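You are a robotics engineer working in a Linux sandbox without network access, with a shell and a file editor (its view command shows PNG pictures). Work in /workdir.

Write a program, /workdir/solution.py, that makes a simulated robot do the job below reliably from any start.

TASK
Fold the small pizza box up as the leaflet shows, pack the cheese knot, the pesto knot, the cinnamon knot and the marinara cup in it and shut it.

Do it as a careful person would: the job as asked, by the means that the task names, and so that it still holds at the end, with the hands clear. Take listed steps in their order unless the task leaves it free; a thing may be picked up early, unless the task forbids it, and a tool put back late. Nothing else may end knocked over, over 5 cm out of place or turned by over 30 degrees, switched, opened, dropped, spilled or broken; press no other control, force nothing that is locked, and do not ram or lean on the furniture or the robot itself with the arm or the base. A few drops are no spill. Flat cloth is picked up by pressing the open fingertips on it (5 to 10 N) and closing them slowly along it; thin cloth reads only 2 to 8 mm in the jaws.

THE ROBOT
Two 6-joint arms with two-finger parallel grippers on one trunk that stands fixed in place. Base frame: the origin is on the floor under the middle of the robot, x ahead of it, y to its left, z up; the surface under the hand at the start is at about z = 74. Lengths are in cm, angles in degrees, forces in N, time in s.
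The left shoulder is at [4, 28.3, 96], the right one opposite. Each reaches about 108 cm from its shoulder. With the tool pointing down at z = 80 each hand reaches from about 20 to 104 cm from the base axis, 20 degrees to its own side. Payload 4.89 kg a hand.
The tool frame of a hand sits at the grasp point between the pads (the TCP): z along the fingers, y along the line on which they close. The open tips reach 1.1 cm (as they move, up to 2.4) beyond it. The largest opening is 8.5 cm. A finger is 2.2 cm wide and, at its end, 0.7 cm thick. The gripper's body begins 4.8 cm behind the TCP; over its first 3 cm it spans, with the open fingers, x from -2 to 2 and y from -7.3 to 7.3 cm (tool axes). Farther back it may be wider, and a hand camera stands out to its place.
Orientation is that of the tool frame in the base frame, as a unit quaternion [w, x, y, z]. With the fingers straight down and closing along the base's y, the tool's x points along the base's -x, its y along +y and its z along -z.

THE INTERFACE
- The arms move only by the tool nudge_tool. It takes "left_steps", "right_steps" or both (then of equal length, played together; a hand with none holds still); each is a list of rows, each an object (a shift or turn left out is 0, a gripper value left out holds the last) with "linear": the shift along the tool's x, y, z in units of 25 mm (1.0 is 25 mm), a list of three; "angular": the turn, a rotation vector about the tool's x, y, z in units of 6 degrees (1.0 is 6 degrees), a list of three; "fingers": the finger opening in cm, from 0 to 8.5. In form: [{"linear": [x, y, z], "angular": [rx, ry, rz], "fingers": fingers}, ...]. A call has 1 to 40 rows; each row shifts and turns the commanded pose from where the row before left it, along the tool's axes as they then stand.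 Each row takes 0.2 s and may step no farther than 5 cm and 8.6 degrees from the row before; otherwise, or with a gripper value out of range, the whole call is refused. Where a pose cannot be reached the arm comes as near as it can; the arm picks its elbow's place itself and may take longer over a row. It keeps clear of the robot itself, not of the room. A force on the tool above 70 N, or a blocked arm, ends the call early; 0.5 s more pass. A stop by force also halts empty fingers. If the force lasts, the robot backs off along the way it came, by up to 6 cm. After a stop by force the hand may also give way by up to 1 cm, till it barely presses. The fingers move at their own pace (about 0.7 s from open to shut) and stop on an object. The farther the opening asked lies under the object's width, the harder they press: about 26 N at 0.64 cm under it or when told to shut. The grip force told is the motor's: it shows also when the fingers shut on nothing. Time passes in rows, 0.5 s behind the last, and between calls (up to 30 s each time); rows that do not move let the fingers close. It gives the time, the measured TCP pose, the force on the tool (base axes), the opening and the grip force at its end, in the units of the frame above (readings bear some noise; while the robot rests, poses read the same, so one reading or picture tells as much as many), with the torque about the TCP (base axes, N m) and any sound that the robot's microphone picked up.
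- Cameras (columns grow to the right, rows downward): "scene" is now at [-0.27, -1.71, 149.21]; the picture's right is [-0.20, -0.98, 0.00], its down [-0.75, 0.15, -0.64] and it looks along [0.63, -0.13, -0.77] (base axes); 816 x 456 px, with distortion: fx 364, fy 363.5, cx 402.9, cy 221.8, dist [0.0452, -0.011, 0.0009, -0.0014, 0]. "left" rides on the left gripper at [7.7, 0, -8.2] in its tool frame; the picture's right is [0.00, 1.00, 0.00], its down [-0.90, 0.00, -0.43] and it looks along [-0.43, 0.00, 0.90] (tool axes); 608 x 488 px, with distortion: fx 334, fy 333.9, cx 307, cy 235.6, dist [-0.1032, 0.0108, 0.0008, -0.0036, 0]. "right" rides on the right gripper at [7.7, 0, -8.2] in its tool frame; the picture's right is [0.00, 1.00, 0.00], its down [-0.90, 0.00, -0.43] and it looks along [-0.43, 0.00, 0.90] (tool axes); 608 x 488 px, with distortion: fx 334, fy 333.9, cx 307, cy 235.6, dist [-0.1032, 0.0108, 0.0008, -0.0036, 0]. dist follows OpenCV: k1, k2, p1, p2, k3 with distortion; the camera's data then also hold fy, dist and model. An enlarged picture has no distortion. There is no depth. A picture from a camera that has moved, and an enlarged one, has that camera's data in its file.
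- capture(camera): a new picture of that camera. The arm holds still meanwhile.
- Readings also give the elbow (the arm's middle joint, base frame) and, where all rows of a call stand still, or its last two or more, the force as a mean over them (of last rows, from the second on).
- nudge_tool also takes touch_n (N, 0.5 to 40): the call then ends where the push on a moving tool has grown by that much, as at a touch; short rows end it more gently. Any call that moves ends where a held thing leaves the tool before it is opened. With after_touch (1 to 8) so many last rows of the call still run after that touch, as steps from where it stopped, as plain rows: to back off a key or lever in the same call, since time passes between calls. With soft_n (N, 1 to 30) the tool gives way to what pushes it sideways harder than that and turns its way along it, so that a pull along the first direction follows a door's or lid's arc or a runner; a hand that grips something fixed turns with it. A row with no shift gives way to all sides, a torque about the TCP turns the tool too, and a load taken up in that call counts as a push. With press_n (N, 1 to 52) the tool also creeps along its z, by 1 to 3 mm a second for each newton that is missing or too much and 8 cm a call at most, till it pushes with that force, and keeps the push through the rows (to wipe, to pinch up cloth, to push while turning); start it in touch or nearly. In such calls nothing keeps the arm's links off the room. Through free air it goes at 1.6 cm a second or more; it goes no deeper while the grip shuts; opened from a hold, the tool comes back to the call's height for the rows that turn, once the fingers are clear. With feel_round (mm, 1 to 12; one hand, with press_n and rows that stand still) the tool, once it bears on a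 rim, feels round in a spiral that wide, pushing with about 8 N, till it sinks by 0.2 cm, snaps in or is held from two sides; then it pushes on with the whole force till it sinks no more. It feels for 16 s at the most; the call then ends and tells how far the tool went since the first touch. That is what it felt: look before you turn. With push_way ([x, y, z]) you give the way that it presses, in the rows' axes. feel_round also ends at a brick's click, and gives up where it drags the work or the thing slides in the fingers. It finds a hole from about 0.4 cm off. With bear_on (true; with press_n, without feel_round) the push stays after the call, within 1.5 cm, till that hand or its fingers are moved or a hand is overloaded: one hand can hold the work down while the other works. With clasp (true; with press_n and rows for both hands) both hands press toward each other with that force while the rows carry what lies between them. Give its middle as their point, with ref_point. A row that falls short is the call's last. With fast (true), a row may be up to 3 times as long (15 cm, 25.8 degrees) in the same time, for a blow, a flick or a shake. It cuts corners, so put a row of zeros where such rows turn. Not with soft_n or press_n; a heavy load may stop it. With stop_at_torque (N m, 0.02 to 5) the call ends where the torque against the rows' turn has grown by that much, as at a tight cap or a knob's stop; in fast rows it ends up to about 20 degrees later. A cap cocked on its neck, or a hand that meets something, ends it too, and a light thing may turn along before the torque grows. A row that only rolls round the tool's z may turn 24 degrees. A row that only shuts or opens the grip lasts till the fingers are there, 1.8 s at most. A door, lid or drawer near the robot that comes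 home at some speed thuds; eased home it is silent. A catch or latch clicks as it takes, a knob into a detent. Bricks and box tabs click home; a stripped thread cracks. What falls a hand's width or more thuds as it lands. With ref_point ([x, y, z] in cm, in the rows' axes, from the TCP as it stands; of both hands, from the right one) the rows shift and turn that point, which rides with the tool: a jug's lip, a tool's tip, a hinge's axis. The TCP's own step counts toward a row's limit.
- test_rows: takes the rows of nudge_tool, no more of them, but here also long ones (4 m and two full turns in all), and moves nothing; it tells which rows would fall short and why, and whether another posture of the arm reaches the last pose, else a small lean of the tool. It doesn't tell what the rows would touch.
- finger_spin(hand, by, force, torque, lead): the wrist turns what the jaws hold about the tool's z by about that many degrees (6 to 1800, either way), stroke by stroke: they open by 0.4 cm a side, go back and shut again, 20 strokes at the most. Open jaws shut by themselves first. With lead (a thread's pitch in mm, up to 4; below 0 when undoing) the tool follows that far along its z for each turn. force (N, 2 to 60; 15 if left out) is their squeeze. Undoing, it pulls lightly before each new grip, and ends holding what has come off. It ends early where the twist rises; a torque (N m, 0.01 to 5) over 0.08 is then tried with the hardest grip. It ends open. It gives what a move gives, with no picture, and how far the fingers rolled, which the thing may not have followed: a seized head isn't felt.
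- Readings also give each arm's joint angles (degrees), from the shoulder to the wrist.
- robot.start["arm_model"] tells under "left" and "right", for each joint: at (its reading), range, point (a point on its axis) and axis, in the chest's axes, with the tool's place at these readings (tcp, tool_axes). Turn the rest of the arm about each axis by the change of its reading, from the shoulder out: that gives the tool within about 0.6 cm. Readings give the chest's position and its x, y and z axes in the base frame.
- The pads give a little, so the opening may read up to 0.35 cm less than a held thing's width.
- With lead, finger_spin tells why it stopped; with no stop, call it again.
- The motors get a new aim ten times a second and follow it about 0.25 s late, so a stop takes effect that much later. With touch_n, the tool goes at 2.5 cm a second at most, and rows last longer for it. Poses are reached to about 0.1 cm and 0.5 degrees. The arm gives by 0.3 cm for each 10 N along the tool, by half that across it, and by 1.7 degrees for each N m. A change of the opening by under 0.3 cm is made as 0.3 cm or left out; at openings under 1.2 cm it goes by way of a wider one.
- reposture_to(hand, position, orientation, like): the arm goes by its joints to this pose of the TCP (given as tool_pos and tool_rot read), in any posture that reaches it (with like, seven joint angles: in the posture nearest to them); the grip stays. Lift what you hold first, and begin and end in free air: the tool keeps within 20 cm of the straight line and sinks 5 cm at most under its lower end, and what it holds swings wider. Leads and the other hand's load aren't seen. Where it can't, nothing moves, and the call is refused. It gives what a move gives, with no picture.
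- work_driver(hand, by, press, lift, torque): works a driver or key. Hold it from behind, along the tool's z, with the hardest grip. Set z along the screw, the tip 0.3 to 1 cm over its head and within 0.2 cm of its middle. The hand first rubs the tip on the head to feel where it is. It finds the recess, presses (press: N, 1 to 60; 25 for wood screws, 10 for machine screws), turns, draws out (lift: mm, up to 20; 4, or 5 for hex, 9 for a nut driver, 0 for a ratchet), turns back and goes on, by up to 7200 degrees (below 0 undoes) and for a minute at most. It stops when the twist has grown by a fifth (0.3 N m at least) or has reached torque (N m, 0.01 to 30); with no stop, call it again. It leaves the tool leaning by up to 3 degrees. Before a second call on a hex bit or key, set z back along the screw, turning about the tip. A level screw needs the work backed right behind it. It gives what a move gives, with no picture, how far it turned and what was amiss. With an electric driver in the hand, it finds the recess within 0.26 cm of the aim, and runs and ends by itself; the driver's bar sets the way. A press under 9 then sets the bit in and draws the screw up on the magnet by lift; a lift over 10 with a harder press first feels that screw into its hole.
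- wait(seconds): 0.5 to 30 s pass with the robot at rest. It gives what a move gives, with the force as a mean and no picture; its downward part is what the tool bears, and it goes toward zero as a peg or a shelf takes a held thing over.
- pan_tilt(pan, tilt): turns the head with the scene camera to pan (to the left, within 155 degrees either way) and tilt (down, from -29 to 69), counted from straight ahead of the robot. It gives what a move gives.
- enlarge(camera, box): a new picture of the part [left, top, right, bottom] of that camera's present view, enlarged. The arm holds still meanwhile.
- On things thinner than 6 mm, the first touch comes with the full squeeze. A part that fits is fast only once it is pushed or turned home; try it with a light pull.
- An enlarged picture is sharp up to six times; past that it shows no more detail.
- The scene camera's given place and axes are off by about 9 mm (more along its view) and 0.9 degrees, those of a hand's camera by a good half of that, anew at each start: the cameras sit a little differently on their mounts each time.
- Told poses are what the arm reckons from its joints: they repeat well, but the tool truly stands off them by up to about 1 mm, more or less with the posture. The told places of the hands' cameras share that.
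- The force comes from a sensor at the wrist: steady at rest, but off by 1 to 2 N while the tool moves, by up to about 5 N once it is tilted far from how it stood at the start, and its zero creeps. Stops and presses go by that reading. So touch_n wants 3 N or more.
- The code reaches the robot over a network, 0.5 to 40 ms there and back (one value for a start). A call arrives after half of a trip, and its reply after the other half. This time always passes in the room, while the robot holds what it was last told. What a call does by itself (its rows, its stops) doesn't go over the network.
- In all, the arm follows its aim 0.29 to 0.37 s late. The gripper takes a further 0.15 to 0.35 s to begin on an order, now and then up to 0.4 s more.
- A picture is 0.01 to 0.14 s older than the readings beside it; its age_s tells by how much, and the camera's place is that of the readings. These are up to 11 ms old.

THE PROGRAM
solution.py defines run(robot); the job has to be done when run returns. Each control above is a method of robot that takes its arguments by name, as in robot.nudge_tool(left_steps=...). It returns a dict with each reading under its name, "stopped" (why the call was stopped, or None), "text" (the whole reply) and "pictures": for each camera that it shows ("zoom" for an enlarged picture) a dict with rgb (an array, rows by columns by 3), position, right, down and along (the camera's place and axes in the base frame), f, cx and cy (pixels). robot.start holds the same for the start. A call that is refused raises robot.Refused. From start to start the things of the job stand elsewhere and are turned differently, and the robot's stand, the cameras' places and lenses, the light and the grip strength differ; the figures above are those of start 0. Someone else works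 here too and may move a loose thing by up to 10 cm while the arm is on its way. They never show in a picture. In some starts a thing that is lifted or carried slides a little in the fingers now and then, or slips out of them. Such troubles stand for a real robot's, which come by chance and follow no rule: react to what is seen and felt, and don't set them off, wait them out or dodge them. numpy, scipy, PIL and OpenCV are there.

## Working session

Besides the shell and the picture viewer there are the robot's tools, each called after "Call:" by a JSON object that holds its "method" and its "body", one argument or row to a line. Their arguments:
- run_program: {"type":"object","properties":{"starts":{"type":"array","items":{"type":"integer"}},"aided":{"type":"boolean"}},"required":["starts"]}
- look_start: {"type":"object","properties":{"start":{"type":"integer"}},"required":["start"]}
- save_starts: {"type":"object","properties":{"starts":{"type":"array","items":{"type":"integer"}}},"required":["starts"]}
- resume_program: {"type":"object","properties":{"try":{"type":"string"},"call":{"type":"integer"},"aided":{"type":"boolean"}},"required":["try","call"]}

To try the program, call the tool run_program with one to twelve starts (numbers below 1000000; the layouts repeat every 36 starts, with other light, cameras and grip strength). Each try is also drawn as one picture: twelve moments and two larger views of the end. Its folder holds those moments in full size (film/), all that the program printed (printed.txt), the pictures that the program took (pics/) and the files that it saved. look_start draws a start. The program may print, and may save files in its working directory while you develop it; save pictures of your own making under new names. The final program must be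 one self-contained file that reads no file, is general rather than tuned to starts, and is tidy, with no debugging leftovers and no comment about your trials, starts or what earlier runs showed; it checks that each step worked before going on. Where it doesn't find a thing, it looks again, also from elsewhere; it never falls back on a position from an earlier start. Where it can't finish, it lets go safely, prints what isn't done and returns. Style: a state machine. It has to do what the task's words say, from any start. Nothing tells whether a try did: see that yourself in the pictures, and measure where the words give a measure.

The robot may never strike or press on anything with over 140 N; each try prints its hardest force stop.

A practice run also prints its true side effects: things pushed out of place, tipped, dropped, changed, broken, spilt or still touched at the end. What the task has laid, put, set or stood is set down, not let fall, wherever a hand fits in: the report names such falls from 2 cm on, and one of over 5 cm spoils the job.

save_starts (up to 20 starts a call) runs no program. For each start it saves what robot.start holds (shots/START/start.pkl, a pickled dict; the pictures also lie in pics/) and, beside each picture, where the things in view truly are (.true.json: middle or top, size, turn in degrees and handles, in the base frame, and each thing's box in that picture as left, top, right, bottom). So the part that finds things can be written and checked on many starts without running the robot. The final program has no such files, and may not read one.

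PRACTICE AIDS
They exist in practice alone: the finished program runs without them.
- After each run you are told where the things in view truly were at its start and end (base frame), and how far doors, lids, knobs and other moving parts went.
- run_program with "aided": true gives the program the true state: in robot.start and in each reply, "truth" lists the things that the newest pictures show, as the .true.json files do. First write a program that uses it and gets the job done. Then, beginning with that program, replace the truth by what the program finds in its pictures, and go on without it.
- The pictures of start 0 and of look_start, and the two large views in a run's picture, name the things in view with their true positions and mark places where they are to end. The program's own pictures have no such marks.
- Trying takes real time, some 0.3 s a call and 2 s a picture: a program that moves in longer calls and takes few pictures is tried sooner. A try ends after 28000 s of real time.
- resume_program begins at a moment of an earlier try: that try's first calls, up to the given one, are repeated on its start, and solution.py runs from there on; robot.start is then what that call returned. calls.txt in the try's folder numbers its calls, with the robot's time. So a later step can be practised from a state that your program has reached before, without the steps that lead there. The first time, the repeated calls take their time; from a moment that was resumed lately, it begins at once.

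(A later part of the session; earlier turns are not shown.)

```bash
cd /workdir && cat src/e_plan.py
```

```text
# ---------------------------------------------------------------------------------- planning

SIDES = ('right side', 'left side')
EARS = ('right front ear', 'left front ear', 'right back ear', 'left back ear')
FRONT = ('front wall', 'wall top', 'inner wall')
WINGS = ('right wing', 'left wing')
CREASED = dict(zip(FRONT, (50, 56, 27)))
WALLED = dict.fromkeys(SIDES + EARS + FRONT, 90)
FOLDED = {**WALLED, **dict.fromkeys(WINGS, 92), 'flap': 68}
OVERFOLD = {**dict.fromkeys(SIDES + EARS, 166), **dict.fromkeys(WINGS, 161), 'flap': 124}
BULKY = [6, 7, 9, 10, 12, 16, 19, 21, 24]
HOVER = 12.0
SLOTS = A([(3.4, 3.6), (-3.4, 3.6), (3.4, -3.2), (-3.4, -3.2)])

Stance = namedtuple('Stance', 'margin worker work hold')
Reach = namedtuple('Reach', 'margin hand first then lean')


def hovering(tip, R=down(0)):
    """Where a fingertip waits before it comes down along its own axis."""
    return tip + R[:, 2] / R[2, 2] * max(HOVER - tip[2], 5)


def width(name):
    """How far a panel reaches out from its crease."""
    panel = BLANK[name]
    return ((panel.outline - panel.hinge) @ heading(panel.out)).max()


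def rate_poses(room, hand, p, R, opening=0):
    """The margin that each row of tool poses leaves an arm, and the arm's shape at each pose."""
    q, slack = ARMS[hand].solve(p, R)
    margin = np.where(abs(np.diff(q[..., 5])).max(-1, initial=0) > 180, -9, slack.min(-1))
    balls = np.zeros(p.shape[:-1] + (len(RADII), 3))
    reached = margin > 0
    if reached.any():
        balls[reached] = ARMS[hand].balls(q[reached], opening)
        margin[reached] = np.minimum(margin[reached], room.clearance(balls[reached]).min(-1))
    return margin, balls


class Ways:
    """Several ways for one hand to do its part, each a row of (fingertip, orientation)."""

    def __init__(self, ways, costs=None, opening=0):
        self.ways, self.opening = ways, opening
        self.costs = np.zeros(len(ways)) if costs is None else A(costs)
        self.R = A([[R for _, R in way] for way in ways])
        self.tips = A([[tip for tip, _ in way] for way in ways], float)
        self.p = self.tips - self.R[..., 2] * TIP

    def rate(self, room, hand, box):
        return rate_poses(room, hand, box.world(self.p), box.axes @ self.R, self.opening)


def holds(points, states):
    """Ways to press a closed, leaning hand on one of the points, clear of the box in all states."""
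    ways, costs = [], []
    for point, lean, toward, spin in product(points, (20, 30, 42, 54), range(0, 360, 30), (180, 0)):
        R = down(toward + spin, lean, toward)
        tip = A([*point, CARD + 1.1 * sin(lean)])
        ways.append([(tip, R), (hovering(tip, R), R)])
        costs.append(0.03 * lean + 1.5 * (lean > 45) + 0.1 * norm(A(point) - points[0]))
    found = Ways(ways)
    balls = hand_balls(found.p[:, 0], found.R[:, 0])[:, 2:] + UP * TABLE
    gap = np.min([Box(folds=state).distance(balls) for state in states] + [balls[..., 2] - TABLE], 0)
    gap = (gap - HAND_BALLS[2:, 3]).min(1)
    keep = np.flatnonzero(gap > 0.6)
    return Ways([ways[k] for k in keep], [costs[k] + max(0, 1.5 - gap[k]) for k in keep])


class Task:
    """A step for two hands: one works while the other holds the box down.

    `support` lists (x, y, depth): points that have to lie so far inside the table's edge.
    """

    def __init__(self, name, state, work, hold, support):
        self.name, self.work, self.hold, self.support = name, work, hold, A(support, float)
        self.outline = Box(folds=state).outline()

    def margin(self, room, box):
        return self.stance(room, box).margin

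    def stance(self, room, box):
        """The best choice of hands and ways with the box where it is."""
        best = Stance(-9, None, None, None)
        room_left = (room.lookup(box.world(self.support * (1, 1, 0)))[0] - self.support[:, 2]).min()
        room_left = min(room_left, room.lookup(box.world(self.outline))[1:].min() + 0.5, 3)
        top = -np.inf
        for hand in HANDS if room_left > 0 else ():
            work, working = self.work.rate(room, hand, box)
            if work.max() <= 0:
                continue
            hold, holding = self.hold.rate(room, OTHER[hand], box)
            hold = np.minimum(hold, room.lookup(box.world(self.hold.tips[:, 0]))[0] - 3)
            ways, usable = np.flatnonzero(work > 0), np.flatnonzero(hold > 0)
            if not len(usable):
                continue
            margins = np.minimum(np.minimum(work[ways, None], hold[usable]), room_left)
            costs = self.work.costs[ways, None] + self.hold.costs[usable]
            margins = np.minimum(margins, ball_gap(working[ways, None, -1], holding[usable, 0], BULKY) - 1)
            for k in np.argsort(-worth(margins, costs), axis=None)[:16]:
                i, j = np.unravel_index(k, margins.shape)
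                if worth(margins[i, j], costs[i, j]) <= top:
                    break
                poses, holder = working[ways[i]], holding[usable[j]]
                margin = min(margins[i, j], ball_gap(poses, holder[0]).min() - 1,
                             ball_gap(poses[[0, -1]], holder[1]).min() - 1)
                if worth(margin, costs[i, j]) > top:
                    top = worth(margin, costs[i, j])
                    best = Stance(margin, hand, self.work.ways[ways[i]], self.hold.ways[usable[j]])
        return best


def worth(margin, cost):
    return margin + 2 * np.minimum(margin, 1.5) - 0.5 * cost


def over_path(name, top, shift):
    """A fingertip's way from a panel's free edge up and over its crease, drifting along the crease."""
    panel, reach, path = BLANK[name], width(name), []
    for fold in np.linspace(10, top, 26):
        if fold < 90:
            early = max(0, 1 - fold / 57)
            out, up = reach * cos(fold) - 0.8 * early, max(0.1, reach * sin(fold) - 1.2 + 0.6 * early)
        else:
            out, up = (reach - 1.2) * cos(fold), (reach - 1.2) * sin(fold) + CARD / 2 * (1 - cos(fold))
        path.append(panel.hinge * (1, 1, 0) + heading(panel.out) * (out + CARD / 2 * sin(fold) + 1.1)
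                    + heading(panel.out + 90) * shift + UP * up)
    return path


def flap_task(name, state, done, points, shifts):
    """Folding up a panel that lies flat on the table."""
    panel, top = BLANK[name], OVERFOLD[name]
    start, ways = panel.hinge * (1, 1, 0) + heading(panel.out) * (width(name) + 2), []
    for shift in shifts:
        over = over_path(name, top, shift)
        ways += [[(tip, down(panel.out + spin)) for tip in (hovering(start), start, over[12], over[-1])]
                 for spin in (0, 180)]
    work = Ways(ways, np.repeat(np.abs(shifts), 2) * 0.1)
    hold = holds(points, [done, {**done, name: top}])
    return Task(name, state, work, hold, [(*start[:2], 2), (*points[0], 4), (0, 3, 6)])


def ear_path(name, R, top):
    """A fingertip's sweep round an ear's upright crease."""
    sx, sy = np.sign(BLANK[name].hinge[:2])
    path = []
    for fold in np.r_[-50, np.linspace(-30, top, 19)]:
        along, behind = A([-sx * sin(fold), sy * cos(fold), 0]), A([sx * cos(fold), sy * sin(fold), 0])
        finger = CARD / 2 + 1.1 * abs(R[:, 0] @ behind) + 0.7 * abs(R[:, 1] @ behind)
        path.append(A([sx * 9.15, sy * 9.35, 2.2]) + 3.8 * along + behind * (finger + max(0, -fold) / 23))
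    return path


def side_push(name, R):
    """A fingertip's way that sets the side wall next to an ear upright again."""
    sx, sy = np.sign(BLANK[name].hinge[:2])
    finger = 1.1 * abs(R[0, 0]) + 0.7 * abs(R[0, 1])
    return [A([sx * (x + finger), sy * y, 4.1]) for x, y in ((11, 12), (11, 6.5), (8.95, 6.5), (10.5, 6.5))]


def ear_task(name):
    ways = []
    for yaw in (0, 90, 180, 270):
        path = ear_path(name, down(yaw), OVERFOLD[name])
        ways.append([(tip, down(yaw)) for tip in [hovering(path[0])] + path[::6] + [hovering(path[8])]])
    state, (sx, sy) = dict.fromkeys(SIDES, 90), np.sign(BLANK[name].hinge[:2])
    points = [(0, -sy), (-3 * sx, -4 * sy), (0, 6 - 18 * sy), (-4 * sx, 27), (-4 * sx, -18)]
    hold = holds(points, [{**state, **dict.fromkeys(EARS, fold)} for fold in (0, 95)])
    return Task(name, state, Ways(ways), hold, [(0, 0, 7), (0, 6, 4), (0, -5, 4)])


def front_path(R, lean):
    """A fingertip's way that stands the front wall up and bends its inner wall over.

    On the way the hand comes to lean away from the box by `lean`.
    """
    path = []
    for fold in range(6, 91, 4):
        early = max(0, 1 - fold / 69)
        path.append(A([0, -10.75 - 10.5 * cos(fold) - CARD / 2 * sin(fold) + 0.8 * early,
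                       min(8.2, 10.5 * sin(fold) - 2.3 + 1.3 * early)]))
    for tilt in range(10, 91, 10):
        crease = A([0, -9.65 + 0.75 * sin(tilt / 2), 5.2 + 0.75 * cos(tilt / 2)])
        path.append(crease + rot(X, -tilt) @ (0, -CARD / 2, 3.3) - 1.1 * cos(tilt) * Y)
    path += list(np.linspace((0, -5.9, 5.2), (0, -6.9, 3.9), 6))
    leans = np.interp(range(len(path)), [8, 22], [0, lean])
    return [(tip + UP * 1.1 * sin(each), rot(X, each) @ R) for tip, each in zip(path, leans)]


def wall_pinch(lean, y, z):
    """Tip, tilt and opening with one finger on the front wall's top edge and one's end at y, z."""
    tilt, inner = rot(X, -lean), A([0, y, z])
    opening = (inner - (0, -9.8, 5.35)) @ tilt[:, 1]
    return inner - tilt[:, 1] * opening / 2 - tilt[:, 2] * (TIP - tip_length(opening)), tilt, opening


def crease_task():
    ways = [[((0, -22, HOVER), R), ((0, -22, 0), R), *front_path(R, lean)[12::8]]
            for lean in (0, 18) for R in (down(90), down(270))]
    state = dict.fromkeys(SIDES + EARS, 93)
    hold = holds([(0, 6), (0, 4), (0, 8)], [state])
    return Task('front wall', state, Ways(ways, [0, 0, 1, 1]), hold, [(0, -22, 2), (0, -5, 6)])


def roll_task():
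    poses = (((0, -20, HOVER), 20), ((0, -20, 3.5), 20), ((0, -8, 5), 20),
             ((0, -8.5, 2.6), 0), ((0, -9.2, HOVER), 0), ((0, -9.5, 2), -30))
    ways = Ways([[(tip, rot(X, tilt) @ down(yaw)) for tip, tilt in poses] for yaw in (0, 180)], opening=3)
    state = {**dict.fromkeys(SIDES + EARS, 93), **CREASED}
    hold = holds([(0, 6), (0, 12), (0, 18), (0, 24)], [state])
    return Task('inner wall', state, ways, hold, [(0, -10, 2), (0, -5, 6)])


def lid_point(wall, lid, along=18.35):
    """A point on the lid's middle line, for folds of the back wall and of the lid."""
    return A([0, 9.65 + 5.1 * cos(wall) + along * cos(wall + lid),
              CARD / 2 + 5.1 * sin(wall) + along * sin(wall + lid)])


def lid_arc(swing):
    """Where an upright fingertip stands behind the lid's edge to swing it up so far."""
    edge = lid_point(swing, 0)
    return edge + 1.25 * Y - UP * min(edge[2] - 0.5, np.interp(swing, [10, 45, 90], [3.5, 2.8, 3.8]))


def lid_push(swing):
    """Where the fingertip bears on the lid once the back wall stands and the lid swings on."""
    lean = np.interp(swing, [90, 130], [0, 20])
    touch = lid_point(90, swing - 90, np.interp(swing, [100, 145], [15.5, 8.5]))
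    off = CARD / 2 + 1.1 * abs(sin(swing + lean))
    return touch + off * A([0, sin(swing), -cos(swing)]), down(90, lean, 90)


def flap_grip(swing, yaw):
    """Where the fingers hold the lid's flap while they lift the lid so far."""
    tilt = rot(X, 0.62 * swing)
    return lid_point(0.62 * swing, 0.38 * swing) + 1.8 * tilt[:, 2], tilt @ down(yaw)


BEHIND_LID = A([0, 36.2, 0.6])
BACK_PUSH = down(90, 35, 90)
TUCK = down(-90, 25, -90)
ON_TABLE = [(x, y, 0) for x in (-9, 9) for y in (-9.5, 9.5)]


def lift_task():
    ways = [[(hovering(tip), R), *(flap_grip(swing, yaw) for swing in (0, 20, 35, 50, 65))]
            for yaw in (0, 180) for tip, R in [flap_grip(0, yaw)]]
    hold = holds([(0, -1), (0, 2)], [FOLDED, {**FOLDED, 'back wall': 40, 'lid': 25}])
    return Task('lift', FOLDED, Ways(ways, opening=4), hold, [(0, 0, 7), (0, 14, 2)])


def raise_task():
    way = [(tip, down(90)) for tip in (BEHIND_LID + 18 * UP, BEHIND_LID, lid_arc(45), lid_arc(90))]
    way += [(tip, BACK_PUSH) for tip in ((0, 13.9, 18), (0, 10.6, 4.5), (0, 24, 12), (0, 26, 22))]
    hold = holds([(0, -1), (0, -3)], [FOLDED, {**FOLDED, 'back wall': 60, 'lid': 40},
                                                 {**FOLDED, 'back wall': 90, 'lid': 10}])
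    return Task('raise', FOLDED, Ways([way]), hold, [(0, 0, 7), (0, 9, 2)])


def shut_task():
    way = [(tip, down(90)) for tip in (BEHIND_LID + 22 * UP, BEHIND_LID, lid_arc(45), lid_arc(90))]
    way += [lid_push(swing) for swing in (128, 150, 180)]
    hold = Ways([[(A([0, -9.3, 6.0]), TUCK), (A([0, -16, 14.0]), TUCK)]])
    return Task('shut', {**FOLDED, 'back wall': 25, 'lid': 5}, Ways([way]), hold, ON_TABLE)


def carry_path(box, source, target):
    """Where a carried thing's underside goes: low over the table and just over the box's wall."""
    line = np.linspace(source, target, 2 + int(norm(target - source) / 2))
    heights = np.arange(4.0, 26, 0.5)
    rim = A([(2.6 * cos(a), 2.6 * sin(a), z) for a in range(0, 360, 45) for z in (0, 1.5, 3)])
    points = np.dstack(np.broadcast_arrays(line[:, :1], line[:, 1:], TABLE + heights))
    clear = box.distance(points[:, :, None] + rim).min(2) > 1.0
    clear &= box.distance(points + 10 * UP) > 6.5
    lowest = heights[np.where(clear.all(1), 0, np.minimum(len(heights) - clear[:, ::-1].argmin(1), len(heights) - 1))]
    return np.c_[line, TABLE + ndimage.maximum_filter1d(lowest, 3)]


def gripping(foot, yaw, lean, back=0):
    """The tool's place and turn as it holds a thing that stands at `foot`, or so far back from there."""
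    R = down(yaw) @ rot(Y, lean)
    return foot + 1.35 * UP - (1.3 + back) * R[:, 2], R


class Packing:
    """The step that puts one thing into its slot; `places` tells where all the things are."""

    def __init__(self, name, slot, places):
        self.name, self.slot, self.places = name, slot, places

    def yaws(self, room, box):
        """The turns of the hand at which the open fingers come down clear of everything else."""
        place = self.places[self.name]
        others = A([other for name, other in self.places.items() if name != self.name])
        yaws = azimuth(others[norm(others - place).argmin()] - place) + np.arange(0, 360, 22.5)
        fingers = A([hand_balls(A([*place, TABLE + 3]), down(yaw), 7)[:8] for yaw in yaws])
        gaps = np.min([norm(fingers[:, :2, None, :2] - others).min((1, 2)) - 3.6,
                       abs(room.lookup(fingers[:, :2])[2] + 1).min(1) + 0.3,
                       (box.distance(fingers) - RADII[:8]).min(1)], 0)
        return yaws[gaps > min(gaps.max(), 2) - 0.3]

    def reach(self, room, box):
        """The best hand with its turns for taking the thing and setting it down, upright if it can be."""
        place, target = A([*self.places[self.name], TABLE]), box.world([*self.slot, 0])
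        pairs = A([(yaw, yaw + wrap(box.pose[2] + 45 + 90 * k - yaw))
                   for yaw in self.yaws(room, box) for k in range(4)])
        pairs = pairs[abs(pairs[:, 1] - pairs[:, 0]) <= 70]
        stations = ((0, 0, 10), (0, 6, 0), (0.5, 6, 0), (1, 10, 0), (1, 0, 0))
        best = Reach(-9, None, None, None, None)
        for lean in (0, 15, -15, 30, -30):
            poses = [[gripping(place + share * (target - place) + height * UP, first + share * (then - first), lean, back)
                      for share, height, back in stations] for first, then in pairs]
            p, R = (A([[pose[k] for pose in row] for row in poses]) for k in (0, 1))
            for hand in HANDS:
                margin, balls = rate_poses(room, hand, p, R, 6)
                if margin.max() > 0:
                    margin = np.minimum(margin, (box.distance(balls) - RADII)[..., 4:].min((1, 2)) + 1)
                    margin = np.minimum(margin, 3 - abs(lean) / 20) - abs(pairs[:, 1] - pairs[:, 0]) / 500
                    if margin.max() > best.margin:
                        best = Reach(margin.max(), hand, *pairs[margin.argmax()], lean)
            if best.margin > 1.3 or any(self.stands_near(arm) for arm in ARMS.values()):
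                break
        return best

    def stands_near(self, arm):
        return arm.solve(A([*self.places[self.name], TABLE + 13]), down(180))[1] > 2

    def margin(self, room, box):
        if box.folds['back wall'] < 5:
            box = box.folded({**FOLDED, 'back wall': 30, 'lid': 12})
        line = np.linspace([*self.places[self.name], TABLE + 10], box.world([*self.slot, 10]), 20)
        margin = min(room.lookup(box.world(ON_TABLE))[0].min(),
                     box.distance(line).min() - 2, box.distance(line + 6 * UP).min() - 6)
        return min(margin, self.reach(room, box).margin) if margin > 0 else margin


def make_tasks(places):
    """All steps in their order, as groups whose members may come in any order."""
    sides = [flap_task(name, {}, dict.fromkeys(SIDES, 90), [(-2.5 * sx, y) for y in (0, -3, 3)], (0, -5, 5))
             for name, sx in zip(SIDES, (1, -1))]
    wings = [flap_task(name, WALLED, FOLDED, [(-3 * sx, y) for y in (25.5, 22, 29)], (0, -3.5, 3.5))
             for name, sx in zip(WINGS, (1, -1))]
    flap = flap_task('flap', {**FOLDED, 'flap': 0}, FOLDED, [(0, 22), (0, 19)], (0, -4, 4))
    return [sides, [ear_task(name) for name in EARS], [crease_task()], [roll_task()], wings + [flap],
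            [lift_task()], [raise_task()], *([Packing(name, slot, places)] for name, slot in zip(THINGS, SLOTS)), [shut_task()]]


class Moves:
    """The poses to which the box can be slid, with the cheapest way to each."""

    def __init__(self, room, box, turning):
        steps = [np.arange(-24, 25) * 3.0, np.arange(-33, 34) * 3.0, np.arange(36 if turning else 1) * 10.0]
        poses = box.pose + np.stack(np.meshgrid(*steps, indexing='ij'), -1)
        here = np.ravel_multi_index((24, 33, 0), poses.shape[:3])
        self.poses = poses.reshape(-1, 3)
        outline = box.outline()
        hull = outline[cv2.convexHull(outline[:, :2].astype(np.float32), returnPoints=False)[:, 0]]
        outline = np.concatenate([np.linspace(a, b, 2 + int(norm(b - a) / 3))[1:]
                                  for a, b in zip(hull, np.roll(hull, 1, 0))])
        free = np.full((len(self.poses), 4), -9.0)
        near = room.lookup(self.poses)[0] > 4
        near &= np.min([norm(self.poses[:, :2] - arm.base[:2]) for arm in ARMS.values()], 0) < 92
        near[here] = True
        for yaw in np.unique(self.poses[:, 2]):
            pick = np.flatnonzero(near & (self.poses[:, 2] == yaw))
            points = self.poses[pick, None] * (1, 1, 0) + np.r_[[(0, 5, 0)], outline] @ rot(UP, yaw).T
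            inside, tall, low = room.lookup(points)
            trunk = np.maximum(points[..., 0] - 16, abs(points[..., 1]) - 54)
            free[pick] = np.c_[inside[:, 0] - 5, tall.min(1), low.min(1), trunk.min(1)]
        usable = (free >= np.minimum(1.5, free[here] - 0.1)).all(1).reshape(poses.shape[:3])
        free = free.min(1)
        index = np.arange(usable.size).reshape(usable.shape)
        links = []
        for step in A(list(np.ndindex(3, 3, 3 if turning else 1))) - (1, 1, turning):
            both = usable & np.roll(usable, step, (0, 1, 2))
            ends = index[both], np.roll(index, step, (0, 1, 2))[both]
            links.append((*ends, norm(step * (3, 3, 2.5)) * (1 + np.maximum(0, 3 - free[ends[1]])) + 1e-3))
        starts, ends, costs = (np.concatenate(each) for each in zip(*links))
        self.costs, self.before = dijkstra(sparse.csr_matrix((costs, (starts, ends)), (usable.size,) * 2),
                                           indices=here, return_predecessors=True)
        self.coarse = (np.indices(usable.shape).sum(0) % 2 == 0) & (index % usable.shape[2] % 2 == 0)
        self.coarse = (self.coarse & (np.indices(usable.shape)[0] % 2 == 0)).ravel()

    def best(self, box, demands):
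        """The way to the nearest pose that suits the first demand and as many next ones as may be."""
        reachable = np.flatnonzero(np.isfinite(self.costs))
        reachable = reachable[np.argsort(self.costs[reachable])]
        for nodes in (reachable[self.coarse[reachable]], reachable[~self.coarse[reachable]]):
            margins = A([demands[0](box.at(self.poses[node])) for node in nodes])
            if (margins > 1.5).any():
                break
        if not (margins > 0.7).any():
            return None
        keep = margins >= min(1.5, margins.max())
        nodes, margins = nodes[keep][:150], margins[keep][:150]
        for demand in demands[1:]:
            more = np.minimum(margins, [demand(box.at(self.poses[node])) for node in nodes])
            if not (more > 1.2).any():
                break
            nodes, margins = nodes[more > 1.2], more[more > 1.2]
        path = [nodes[(self.costs[nodes] - 12 * margins).argmin()]]
        while self.before[path[-1]] >= 0:
            path.append(self.before[path[-1]])
        path = self.poses[path[::-1]]
        path[:, 2] = np.unwrap(path[:, 2], period=360)
        return path


def sliding_grips(box):
    """Where a hand may take the box to slide it, as (fingertip, orientation, cost)."""
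    walls = [(A([9.15 * sx, y, 3]), 90, X) for name, sx in zip(SIDES, (1, -1)) if box.folds[name] > 70
             for y in (0, -3)]
    walls += [(A([x, -9.25, 3]), 0, Y) for x in (0, -3, 3) if box.folds['inner wall'] > 70]
    if walls:
        return [(tip, rot(across, lean) @ down(yaw + spin), abs(lean) / 20 + abs(tip[:2]).min() / 10)
                for tip, yaw, across in walls for spin in (0, 180) for lean in (0, -25, 25)]
    return [(A([0, 6, CARD + 1.1 * sin(lean)]), down(toward + 180, lean, toward), lean / 20)
            for lean in (0, 20, 40) for toward in range(0, 360, 30)]


def plan_slides(room, box, path):
    """Hands with their tool poses along a path of box poses, those first that follow most of it."""
    axes = A([rot(UP, yaw) for yaw in path[:, 2]])
    origins = np.c_[path[:, :2], np.full(len(path), TABLE)]
    plans = []
    for tip, R, cost in sliding_grips(box):
        p, turned = origins + axes @ (tip - R[:, 2] * TIP), axes @ R
        if (box.distance(hand_balls(p[0], turned[0], 3)) - HAND_BALLS[:, 3])[4:].min() < 0.5:
            continue
        for hand in HANDS:
            margin, _ = rate_poses(room, hand, np.stack([p, p - 10 * turned[..., 2]], 1),
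                                   np.stack([turned] * 2, 1), 3)
            roll = ARMS[hand].solve(p, turned)[0][:, 5]
            fine = (margin > 0.7) & (abs(np.diff(roll, prepend=roll[0])) < 90)
            count = np.argmin(np.r_[fine, False])
            if count > 1:
                plans.append((cost - count - min(margin[:count].min(), 3) / 3, hand, p[:count], turned[:count]))
    return [plan[1:] for plan in sorted(plans, key=lambda plan: plan[0])]
```

```bash
cd /workdir && cat src/g_job.py
```

```text
# ----------------------------------------------------------------------------------- the job

REST = {**dict.fromkeys(SIDES, 90), **dict.fromkeys(EARS + WINGS, 93), 'flap': 68}
LID = ('back wall', 'lid')
TABS = 2
GRIPS = dict(zip(THINGS, ((4.85, 0.08), (4.85, 0.08), (4.85, 0.03), (4.75, 0.3))))  # first opening, step


class Job(Sight):
    """The state machine: each state is a method that acts, checks and returns the next state."""
    TRIES, TROUBLES, STATES = 6, 16, 170

    def __init__(self, robot):
        super().__init__(robot)
        self.places, self.views, self.done, self.failures = {}, [], set(), defaultdict(list)
        self.groups, self.task = make_tasks(self.places), None
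        self.skills = {**dict.fromkeys(SIDES + WINGS + ('flap',), self.fold_panel),
                       **dict.fromkeys(EARS, self.fold_ear), **dict.fromkeys(THINGS, self.pack),
                       'front wall': self.crease_front, 'inner wall': self.roll_front,
                       'lift': self.lift_lid, 'raise': self.raise_lid,
                       'shut': self.shut}

    def run(self):
        state, troubles = self.find_blank, 0
        for _ in range(self.STATES):
            try:
                state = state()
            except (Trouble, self.robot.Refused) as trouble:
                print(f'{state.__name__.replace("_", " ")}: {trouble}')
                if state in self.skills.values():
                    self.failures[self.task.name] += [self.box.pose] * (1 + isinstance(trouble, Blocked))
                troubles += 1
                state = self.recover if troubles <= self.TROUBLES else None
            if state is None:
                break
        if self.pending():
            print('Not done:', ', '.join(task.name for group in self.pending() for task in group))
            with suppress(Trouble, self.robot.Refused):
                self.let_go()

    # ------------------------------------------------------------------------------- surveying

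    def find_blank(self):
        """Look the table over for the flat blank, then set both cameras right by it."""
        self.room, self.box, self.views = Room(), Box(), []
        under = {hand: self.aim[hand].p * (1, 1, 0) + TABLE * UP for hand in HANDS}
        for ahead, aside in ((-8, 0), (25, 0), (-5, 35), (25, 35)):
            for hand in HANDS:
                self.views += self.view_of(under[hand] + (ahead, aside * ARMS[hand].side, 0), 52, [180], [hand])
            box, score = search_box(self.views, Box()) if ahead > 0 and self.views else (None, 0)
            if score > 0.45:
                break
        else:
            raise Trouble('the blank is not to be seen')
        close = []
        for hand in HANDS:
            for y, turns in ((-3, (0, 30, -30)), (7, (90, 270, 60, 240)), (18, (180, 150, 210))):
                close += self.view_of(box.world([0, y, 0]), 42, box.pose[2] + A(turns), [hand])
        learn_colours(close, box)
        self.views += close
        self.box, share, _ = fit_box(self.views, box, slide=(3, 5), calibrate=True, reaches=(20, 14, 8, 5, 3, 3))
        if share < 0.7:
            raise Trouble('the blank does not show plainly')
        return self.find_tray

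    def find_tray(self):
        """Look closer at whatever may be the knots and the cup, then chart the table."""
        found = [find_things(view) for view in self.views]
        hints = [knot[0] for knots, _ in found for knot in knots] + [cup for _, cups in found for cup in cups]
        while hints:
            crowd = max(([hint for hint in hints if norm(hint - middle) < 13] for middle in hints), key=len)
            focus = A([*np.mean(crowd, 0), TABLE])
            for yaws in ((180, 150, 210), (90, 270, 120, 240)):
                for view in self.view_of(focus, 39, yaws):
                    self.places.update(name_things(*find_things(view)) or {})
                    if self.places:
                        self.room.chart(self.views + [view], self.box, tray_under(self.places))
                        return self.choose
            hints = [hint for hint in hints if norm(hint - focus[:2]) > 13]
        raise Trouble('the knots and the cup are not to be seen')

    # -------------------------------------------------------------------------------- deciding

    def pending(self):
        """The groups of steps that are still to do."""
        groups = [[task for task in group if task.name not in self.done] for group in self.groups]
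        return [group for group in groups if group]

    def margin(self, task, box):
        """How well a pose of the box suits a step; not at all where that step has failed twice."""
        failed = sum(box.is_near(pose, 5) for pose in self.failures[task.name])
        return -9 if failed > 1 else task.margin(self.room, box)

    def choose(self):
        """Take up a next step that can be done where the box lies, or have the box moved."""
        if not self.pending() or max(map(len, self.failures.values()), default=0) > self.TRIES:
            return None
        self.places.update({name: self.box.world([*slot, 0])[:2] for name, slot in zip(THINGS, SLOTS)
                            if name in self.done})
        group = self.pending()[0]
        margins = [self.margin(task, self.box) for task in group]
        if max(margins) < 0.4:
            return self.slide_box
        self.task = group[np.argmax(margins)]
        return self.skills[self.task.name]

    def judge(self, worked):
        """Note how the present step came out."""
        if worked:
            self.done.add(self.task.name)
        else:
            self.failures[self.task.name].append(self.box.pose)
        return self.choose

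    def let_go(self):
        """Open the fingers a little and lift both hands, the one that presses harder last."""
        for hand in sorted(HANDS, key=lambda hand: self.read(hand, 'force')[2]):
            self.settle(hand)
            if self.read(hand, 'opening') > 0.15 and self.tip(hand)[2] < 25:
                self.stay(hand, min(8.5, self.read(hand, 'opening') + 2))
            self.rise(hand)

    def recover(self):
        self.let_go()
        if not self.places:
            return self.find_blank
        name = self.task.name if self.task else None
        self.inspect(FRONT if name in FRONT and not self.locked else (name,) if name in REST else
                     LID if name in ('lift', 'raise', 'shut') else ())
        return self.choose

    def slide_box(self):
        """Slide the box towards a pose where the next steps can be done, as far as one grip goes."""
        groups = self.pending()
        demands = [lambda box: max(self.margin(task, box) for task in groups[0])]
        demands += [partial(self.margin, task) for group in groups for task in group]
        pinching = max(self.box.folds[name] for name in SIDES) > 70
        path = Moves(self.room, self.box, pinching).best(self.box, demands)
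        if path is None:
            raise Trouble('there is no place for the next step')
        before, fingers = self.box, 3 * pinching
        for hand, p, R in plan_slides(self.room, self.box, path)[:6]:
            over = p - 10 * R[..., 2]
            sweep = ARMS[hand].balls(ARMS[hand].solve(np.r_[p, over], np.r_[R, R])[0], 3)
            with suppress(Blocked):
                self.travel({hand: Pose(over[0], R[0], fingers)}, sweep=sweep)
                break
        else:
            raise Trouble('no hand reaches the box')
        self.locate(hand)
        grip = Pose(self.box.world(before.local(p[0])), self.box.axes @ before.axes.T @ R[0])
        if pinching:
            self.feel_along(hand, [shifted(grip, -5 * grip.R[:, 2]), grip])
            self.stay(hand, 0)
            self.go(hand, list(map(Pose, p[1:], R[1:])), step=1.5, turn=3, rest=1)
        else:
            self.land(hand, grip)
            self.stay(hand, **self.pressing(hand, 11))
            self.go(hand, [shifted(self.aim[hand], each - p[0]) for each in p[1:]], step=1.2, rest=1,
                    **self.pressing(hand, 11))
        self.box = self.box.at(path[len(p) - 1])
        self.stay(hand, fingers)
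        self.rise(hand)
        self.inspect()
        return self.choose

    # --------------------------------------------------------------------------------- folding

    def take_stance(self, force, fingers=0):
        """Bring both hands over their places and have one of them hold the box down."""
        _, worker, way, hold = self.task.stance(self.room, self.box)
        self.travel({worker: self.at(*way[0], fingers), OTHER[worker]: self.at(*hold[1], 0)})
        self.locate(*HANDS)
        self.land(OTHER[worker], self.at(*hold[0]))
        self.stay(OTHER[worker], rest=6, bear_on=True, **self.pressing(OTHER[worker], force))
        return worker, way

    def stand_off(self, worker):
        self.rise(worker)
        self.rise(OTHER[worker])

    def peel(self, hand, R, crease, out, reach, force, lift, curl=()):
        """Lift a panel's edge off the table by friction, unless it stands up enough to give way."""
        def at(out_by, height):
            return self.at(crease + out * (out_by + 1.1) + UP * height, R)

        def resistance():
            return (self.read(hand, 'force') - unloaded) @ self.box.axes @ out

        self.feel_along(hand, [at(reach + 0.9, 9), at(reach + 0.9, 0.6)])
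        self.stay(hand, rest=2)
        unloaded = self.read(hand, 'force')
        heights = np.cumsum(np.minimum(0.08 * 1.18 ** np.arange(40), 0.45))
        heights = heights[heights < reach * sin(lift)]
        for wanted, low in ((force, 0.03), (1.1 * force, -0.02), (1.2 * force, -0.07)):
            self.settle(hand)
            self.go(hand, [at(reach + 0.5, low)], step=0.4)
            push = wanted / 24
            for _ in range(5):
                self.go(hand, [at(reach - push, low)], step=0.15, rest=2)
                if resistance() > 0.93 * wanted:
                    break
                push += min((wanted - resistance()) / 18, 0.6)
            else:
                if resistance() < 6:
                    return
                raise Trouble('the box gives way')
            shift = (self.tip(hand) - crease) @ out - 1.1 - reach
            self.box, push = self.box.at(self.box.pose + self.box.axes @ out * shift), push + shift
            self.go(hand, [at(np.sqrt(reach ** 2 - height ** 2) - push, height) for height in heights], step=1)
            lifted = resistance() > 2.5
            if lifted and curl:
                self.go(hand, [at(*curl)], step=0.3, rest=3)
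            self.go(hand, [at(reach + 0.8, self.tip(hand)[2]), at(reach + 0.8, 0.2)], step=1.5)
            if lifted:
                return
        raise Trouble('the edge slips off the fingers')

    def overfold(self):
        """How far to bend the present panel so that it springs back to where it should rest."""
        name = self.task.name
        short = REST[name] - self.box.folds[name] if self.box.folds[name] > 40 else 0
        return OVERFOLD[name] + np.clip(short / 0.62, 0, 6)

    def judge_fold(self, focus):
        name = self.task.name
        self.box = self.box.folded({name: REST[name]})
        self.inspect((name,), focus)
        return self.judge(self.box.folds[name] > REST[name] - 8 - 3 * len(self.failures[name]))

    def fold_panel(self):
        """Fold up a side, a wing or the flap, past upright so that it stays standing."""
        name, top = self.task.name, self.overfold()
        panel, reach = BLANK[name], width(name)
        hand, way = self.take_stance(44)
        R, out, along = way[0][1], heading(panel.out), heading(panel.out + 90)
        crease = panel.hinge * (1, 1, 0)
        if self.box.folds[name] < 30:
            self.peel(hand, R, crease, out, reach, 26, 38)
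        else:
            self.feel_along(hand, [self.at(way[1][0] + UP, R)])
        self.go(hand, [self.at(crease + out * (reach + by) + 0.12 * UP, R) for by in (1.8, 0.4)], step=1)
        path = [self.at(tip, R) for tip in over_path(name, top, (way[-1][0] - crease) @ along)]
        self.go(hand, path, step=1, rest=20)
        self.go(hand, path[:-14:-3] + [shifted(path[-13], self.box.axes @ (2 * out + UP))], step=1.5)
        self.stand_off(hand)
        self.judge_fold((0, 0) if name in SIDES else (0, 22))
        if self.box.folds[name] > 60:
            self.box = self.box.folded({ear: -32 for ear in EARS if BLANK[ear].parent == name})
        return self.choose

    def fold_ear(self):
        """Sweep an ear round its crease, past square so that it stays turned in."""
        name, top = self.task.name, self.overfold()
        hand, ((_, R), *_) = self.take_stance(20)
        path = [self.at(tip, R) for tip in ear_path(name, R, top)]
        self.feel_along(hand, [shifted(path[0], 6 * UP), path[0]])
        self.go(hand, path, step=2, rest=14)
        self.go(hand, path[:6:-2], step=2)
        self.go(hand, [self.at(tip, R) for tip in side_push(name, R)[:3]], step=1.2, rest=3)
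        self.go(hand, [self.at(side_push(name, R)[3], R)])
        self.stand_off(hand)
        return self.judge_fold((0, 0))

    def crease_front(self):
        """Push the front wall upright and bend its inner wall over; both spring part of the way back."""
        hand, ((_, R), *_, (_, last)) = self.take_stance(35)
        if self.box.corners('inner wall')[:, 2].max() > TABLE + 1.3:
            self.feel_along(hand, [self.at((0, -22, 9), R), self.at((0, -22, 0.5), R)])
        else:
            self.peel(hand, R, A([0, -9.65, 0]), -Y, 10.5, 13, 20, curl=(7.7, 4.5))
        path = [self.at(*pose) for pose in front_path(R, angle_between(R, last))]
        self.go(hand, path, step=1.3, rest=8)
        self.go(hand, [self.at(tip, last) for tip in ((0, -7, 6), (0, -12, 7), (0, -16, 10))], step=1.2)
        self.stand_off(hand)
        self.box = self.box.folded(CREASED)
        self.inspect(FRONT, (0, 4))
        creased = self.box.folds['wall top'] + self.box.folds['inner wall'] > 45
        if creased and self.box.folds['front wall'] > 35:
            self.box = self.box.folded(CREASED)
        return self.judge(creased)

    def roll_over(self, hand, R):
        """Stand the front wall up with one finger, then pinch its inner wall down behind the ears."""
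        def astride(y, z, opening, tilt=0):
            return self.at((0, y, z) - rot(X, tilt)[:, 1] * opening / 2, rot(X, tilt) @ R, opening)

        self.feel_along(hand, [astride(-18, 9, 4.5, 20), astride(-18, 3.8, 4.5, 20)])
        self.go(hand, [astride(y, z, 4.5, 20) for y, z in ((-13.5, 3.8), (-10.5, 5.3), (-9, 5.7), (-5.8, 5.5))],
                step=0.6)
        self.go(hand, [astride(-5.9, 4.6, 5.2)], turn=3)
        self.go(hand, [astride(-5.9, 4.3, 5.2)], step=0.5)
        for y, z, opening in ((-5.9, 4.0, 4.2), (-6.2, 3.0, 3.7), (-7.0, 2.6, 2.9)):
            self.go(hand, [astride(y, z, opening)], rest=2)
        for lean, y, z, squeeze in ((8, -7.0, 2.3, 0), (16, -6.9, 1.8, 0), (24, -6.9, 1.3, 0), (30, -7.0, 1.05, 0),
                                    (30, -7.7, 1.05, 0.7), (30, -8.4, 1.05, 0.7), (30, -9.3, 1.05, 0.7)):
            tip, tilt, opening = wall_pinch(lean, y, z)
            self.go(hand, [self.at(tip, tilt @ R, max(0, opening - squeeze))], turn=3, rest=4 if squeeze else 2)
        self.stay(hand, 5)
        self.go(hand, [self.at((0, -9.15, 6.5), R)], step=1)
        self.box = self.box.folded(dict.fromkeys(FRONT, 90))

    def roll_front(self):
        """Roll the front wall over the ears, press till its tabs click and gauge its thickness."""
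        hand, way = self.take_stance(20, fingers=4.5)
        R = way[-2][1]
        if self.box.folds['front wall'] < 80:
            self.roll_over(hand, R)
        self.go(hand, [self.at((0, -9.15, HOVER), R)])
        self.stay(hand, 0)
        self.settle(hand)
        for y in (-9.0, -8.6, -9.4):
            self.feel_along(hand, [self.at((0, y, 6.5), R)])
            self.go(hand, [self.at((0, y, 4.1), R)], step=0.5, rest=2)
            self.go(hand, [self.at((0, -9.2, 6.5), R)])
            if self.clicks >= TABS:
                break
        self.stay(hand, 3)
        self.feel_along(hand, [self.at((0, -9.2, 3), R)])
        self.stay(hand, 0, rest=4)
        thickness = self.read(hand, 'opening')
        self.stay(hand, 3)
        self.stand_off(hand)
        locked = 0.6 < thickness < 1.4 and (self.clicks >= TABS or self.failures['inner wall'])
        if locked:
            self.box, self.locked = self.box.folded(WALLED), tuple(WALLED)
        elif self.failures['inner wall']:
            self.done.remove('front wall')
        self.inspect(() if locked else FRONT, (0, 0))
        return self.judge(locked)

    def swing(self):
        """How far the lid's edge stands up from the table, as an angle about the back wall's foot."""
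        _, y, z = lid_point(*(self.box.folds[name] for name in LID))
        return azimuth((y - 9.65, z))

    def lift_lid(self):
        """Lift the lid by its flap so that its creases give and it stays off the table."""
        hand, way = self.take_stance(20, fingers=4.5)
        yaw, (tip, R) = azimuth(way[0][1][:, 0]), way[1]
        self.feel_along(hand, [self.at(tip + (0, 0.7, 6), R), self.at(tip + (0, 0.7, 0), R)])
        self.go(hand, [self.at(tip, R, 0)], rest=4)
        path = [self.at(*flap_grip(swing, yaw)) for swing in range(5, 70, 5)]
        self.go(hand, path, rest=3)
        self.go(hand, path[:3:-1])
        self.stay(hand, 4)
        self.go(hand, [shifted(path[4], -5 * path[4].R[:, 2])])
        self.box = self.box.folded({'back wall': 15, 'lid': 5})
        self.stand_off(hand)
        self.inspect(LID, (0, 16))
        return self.judge(self.swing() > 6)

    def swing_up(self, hand):
        """Get a fingertip under the lid's edge and swing the lid upright."""
        self.feel_along(hand, [self.at(BEHIND_LID + 14 * UP, down(90)), self.at(BEHIND_LID, down(90))])
        self.go(hand, [self.at(lid_arc(swing), down(90)) for swing in (9, 14, 20, 26, 32, 40, 50, 60, 70, 80, 90)],
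                step=1.5)

    def raise_lid(self):
        """Stand the back wall up against the ears; the lid then leans back, open."""
        hand, _ = self.take_stance(20)
        self.swing_up(hand)
        self.go(hand, [self.at((0, y, z), BACK_PUSH) for y, z in ((13.9, 18), (13.4, 10), (12.6, 6), (10.6, 4.5))],
                step=1.5, rest=5)
        self.go(hand, [self.at((0, y, z), BACK_PUSH) for y, z in ((14, 5), (24, 12), (28, 26))], step=2)
        self.box = self.box.folded({'back wall': 30, 'lid': 5})
        self.stand_off(hand)
        self.inspect(LID, (0, 12))
        return self.judge(self.swing() > 12)

    def shut(self):
        """Swing the lid over, tuck its flap in behind the front wall and press it home."""
        hand, _ = self.take_stance(10)
        tucker = OTHER[hand]

        def push(*swings):
            return [self.at(*lid_push(swing)) for swing in swings]

        def tuck(y, z):
            return self.at(A([0, y, z]) + 1.1 * TUCK[:, 0], TUCK)

        self.swing_up(hand)
        self.go(hand, push(100, 110, 120, 128), step=1)
        self.go(tucker, [tuck(-8.6, 7.5), tuck(-12.3, 8)], rest=1)
        self.settle(tucker)
        self.go(hand, push(135, 140, 145, 150, 155, 160, 164), step=1)
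        self.go(tucker, [tuck(-7.6, 8)], step=0.7, rest=1)
        self.go_together({hand: push(166, 168, 170, 172),
                          tucker: [tuck(-7.6 - 0.15 * k, 8 - 0.38 * k) for k in (1, 2, 3, 4)]})
        self.go(tucker, [tuck(-11, 7), tuck(-16, 14)])
        self.go(hand, push(180, 185), step=0.4, rest=4, touch_n=25)
        self.go(hand, push(165), step=0.5)
        self.box = self.box.folded({'back wall': 90, 'lid': 90, 'flap': 90})
        self.rise(hand, 20)
        self.rise(tucker, 20)
        self.inspect(LID, (0, 0))
        return self.judge(self.box.folds['back wall'] > 80 and self.box.folds['lid'] > 84)

    # --------------------------------------------------------------------------------- packing

    def spot(self, view):
        """Note where a view shows the things to be; tells if the one to pack is among them."""
        knots, cups = find_things(view)
        sought = self.task.name
        names, middles = (THINGS[3:], cups) if sought == THINGS[3] else (THINGS[:3], [knot[0] for knot in knots])
        if middles:
            gaps = norm(A([self.places[name] for name in names])[:, None] - A(middles))
            for row, column in zip(*linear_sum_assignment(np.minimum(gaps, 30) ** 2)):
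                if names[row] == sought and gaps[row, column] < 25:
                    self.places[sought] = middles[column]
                    return True
        return False

    def seek(self):
        """Look for the thing to pack from above its last place."""
        focus = A([*self.places[self.task.name], TABLE])
        for yaws, distance in (((180, 150, 210, 120, 240), 32), ((90, 270, 60, 300), 42), ((0, 30, 330), 42)):
            if any(map(self.spot, self.view_of(focus, distance, yaws))):
                return
        raise Trouble(f'the {self.task.name} is not to be seen')

    def floor_under(self, place):
        """The height of what a thing stands on: the box's base, the tray or the table."""
        point = A([*place, TABLE])
        return CARD if abs(self.box.local(point)).max() < 9 else 0.4 * (self.room.lookup(point)[2] < -1)

    def close_softly(self, hand):
        """Narrow the fingers bit by bit, each time from wider open, until they just hold."""
        first, step = GRIPS[self.task.name]
        for opening in np.arange(first, 3.8, -step):
            self.go(hand, [self.aim[hand]._replace(fingers=fingers) for fingers in (5.45, opening)], rest=3)
            forces = [self.read(hand, 'grasp_force')]
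            while forces[0] > 0.3 and len(forces) < 3:
                self.stay(hand, rest=1)
                forces.append(self.read(hand, 'grasp_force'))
            if np.mean(forces) > 0.8:
                return
        raise Trouble('there is nothing between the fingers')

    def carries(self, hand):
        """Whether the thing is still between the fingers, by their force or else by a look."""
        if self.read(hand, 'grasp_force') > 0.4:
            return True
        view, pose = self.picture(hand), self.pose(hand)
        points = pose.p + A([(x, y, 0.8) for x in (0, 1) for y in (-1, 0, 1)]) @ pose.R.T
        return doughy(view.read(view.colour, view.project(points))[:, :2] - view.camera.table).mean() > 0.5

    def carry(self, hand, path):
        """Take the held thing along a path and lower it at the end; tells if it stayed in the fingers."""
        for first in [0, *range(1, len(path) - 1, 8)]:
            leg = path[first:min(first + 8, len(path) - 1)] if first else path[:1]
            self.go(hand, leg, step=2, rest=2)
            if not self.carries(hand):
                self.places[self.task.name] = leg[len(leg) // 2].p[:2]
                return False
        slips = self.slips
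        if self.go(hand, [shifted(path[-1], 1.5 * UP)], step=1, touch_n=6) and self.tip(hand)[2] > 3:
            raise Trouble('the thing meets something on its way down')
        held = self.slips == slips
        self.go(hand, path[-1:], step=0.4, rest=1, touch_n=5)
        self.places[self.task.name] = path[-1].p[:2]
        return held

    def pack(self):
        """Take the next thing gently, carry it low into the box and set it down in its slot."""
        name, slot = self.task.name, self.task.slot
        _, hand, first, then, lean = self.task.reach(self.room, self.box)

        def grips(feet, back=0):
            yaws = np.linspace(first, then, len(feet))
            return [Pose(*gripping(foot, yaw, lean, back)) for foot, yaw in zip(feet, yaws)]

        expected, target = self.places[name], self.box.world([*slot, CARD + 0.05])
        line = grips(np.linspace([*expected, TABLE + 6], target, 6)) + grips([target + HOVER * UP] * 2)[1:]
        sweep = ARMS[hand].balls(A([ARMS[hand].solve(p, R)[0] for p, R, _ in line]), 7)
        self.travel({hand: grips([A([*expected, TABLE])], 10.3)[0]._replace(fingers=7)}, sweep=sweep)
        if not self.spot(self.picture(hand)):
            self.seek()
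            return self.choose
        place = self.places[name]
        if norm(place - expected) > 1.5:
            return self.choose
        grip, = grips([A([*place, TABLE + self.floor_under(place)])])
        self.feel_along(hand, [shifted(grip, -7 * grip.R[:, 2]), grip])
        self.close_softly(hand)
        path = grips([*carry_path(self.box, place, target[:2]), target])
        try:
            set_down = self.carry(hand, path)
        except Trouble:
            set_down, reached = False, norm(A([pose.p for pose in path[:-1]]) - self.pose(hand).p).argmin()
            self.carry(hand, path[reached::-1] + [grip])
        self.stay(hand, self.read(hand, 'opening') + 1.3)
        self.rise(hand)
        if not any(map(self.spot, self.inspect(focus=(0, 0)))):
            self.seek()
        return self.judge(set_down and norm(self.box.local(A([*self.places[name], TABLE]))[:2] - slot) < 1.5)


def run(robot):
    Job(robot).run()
```

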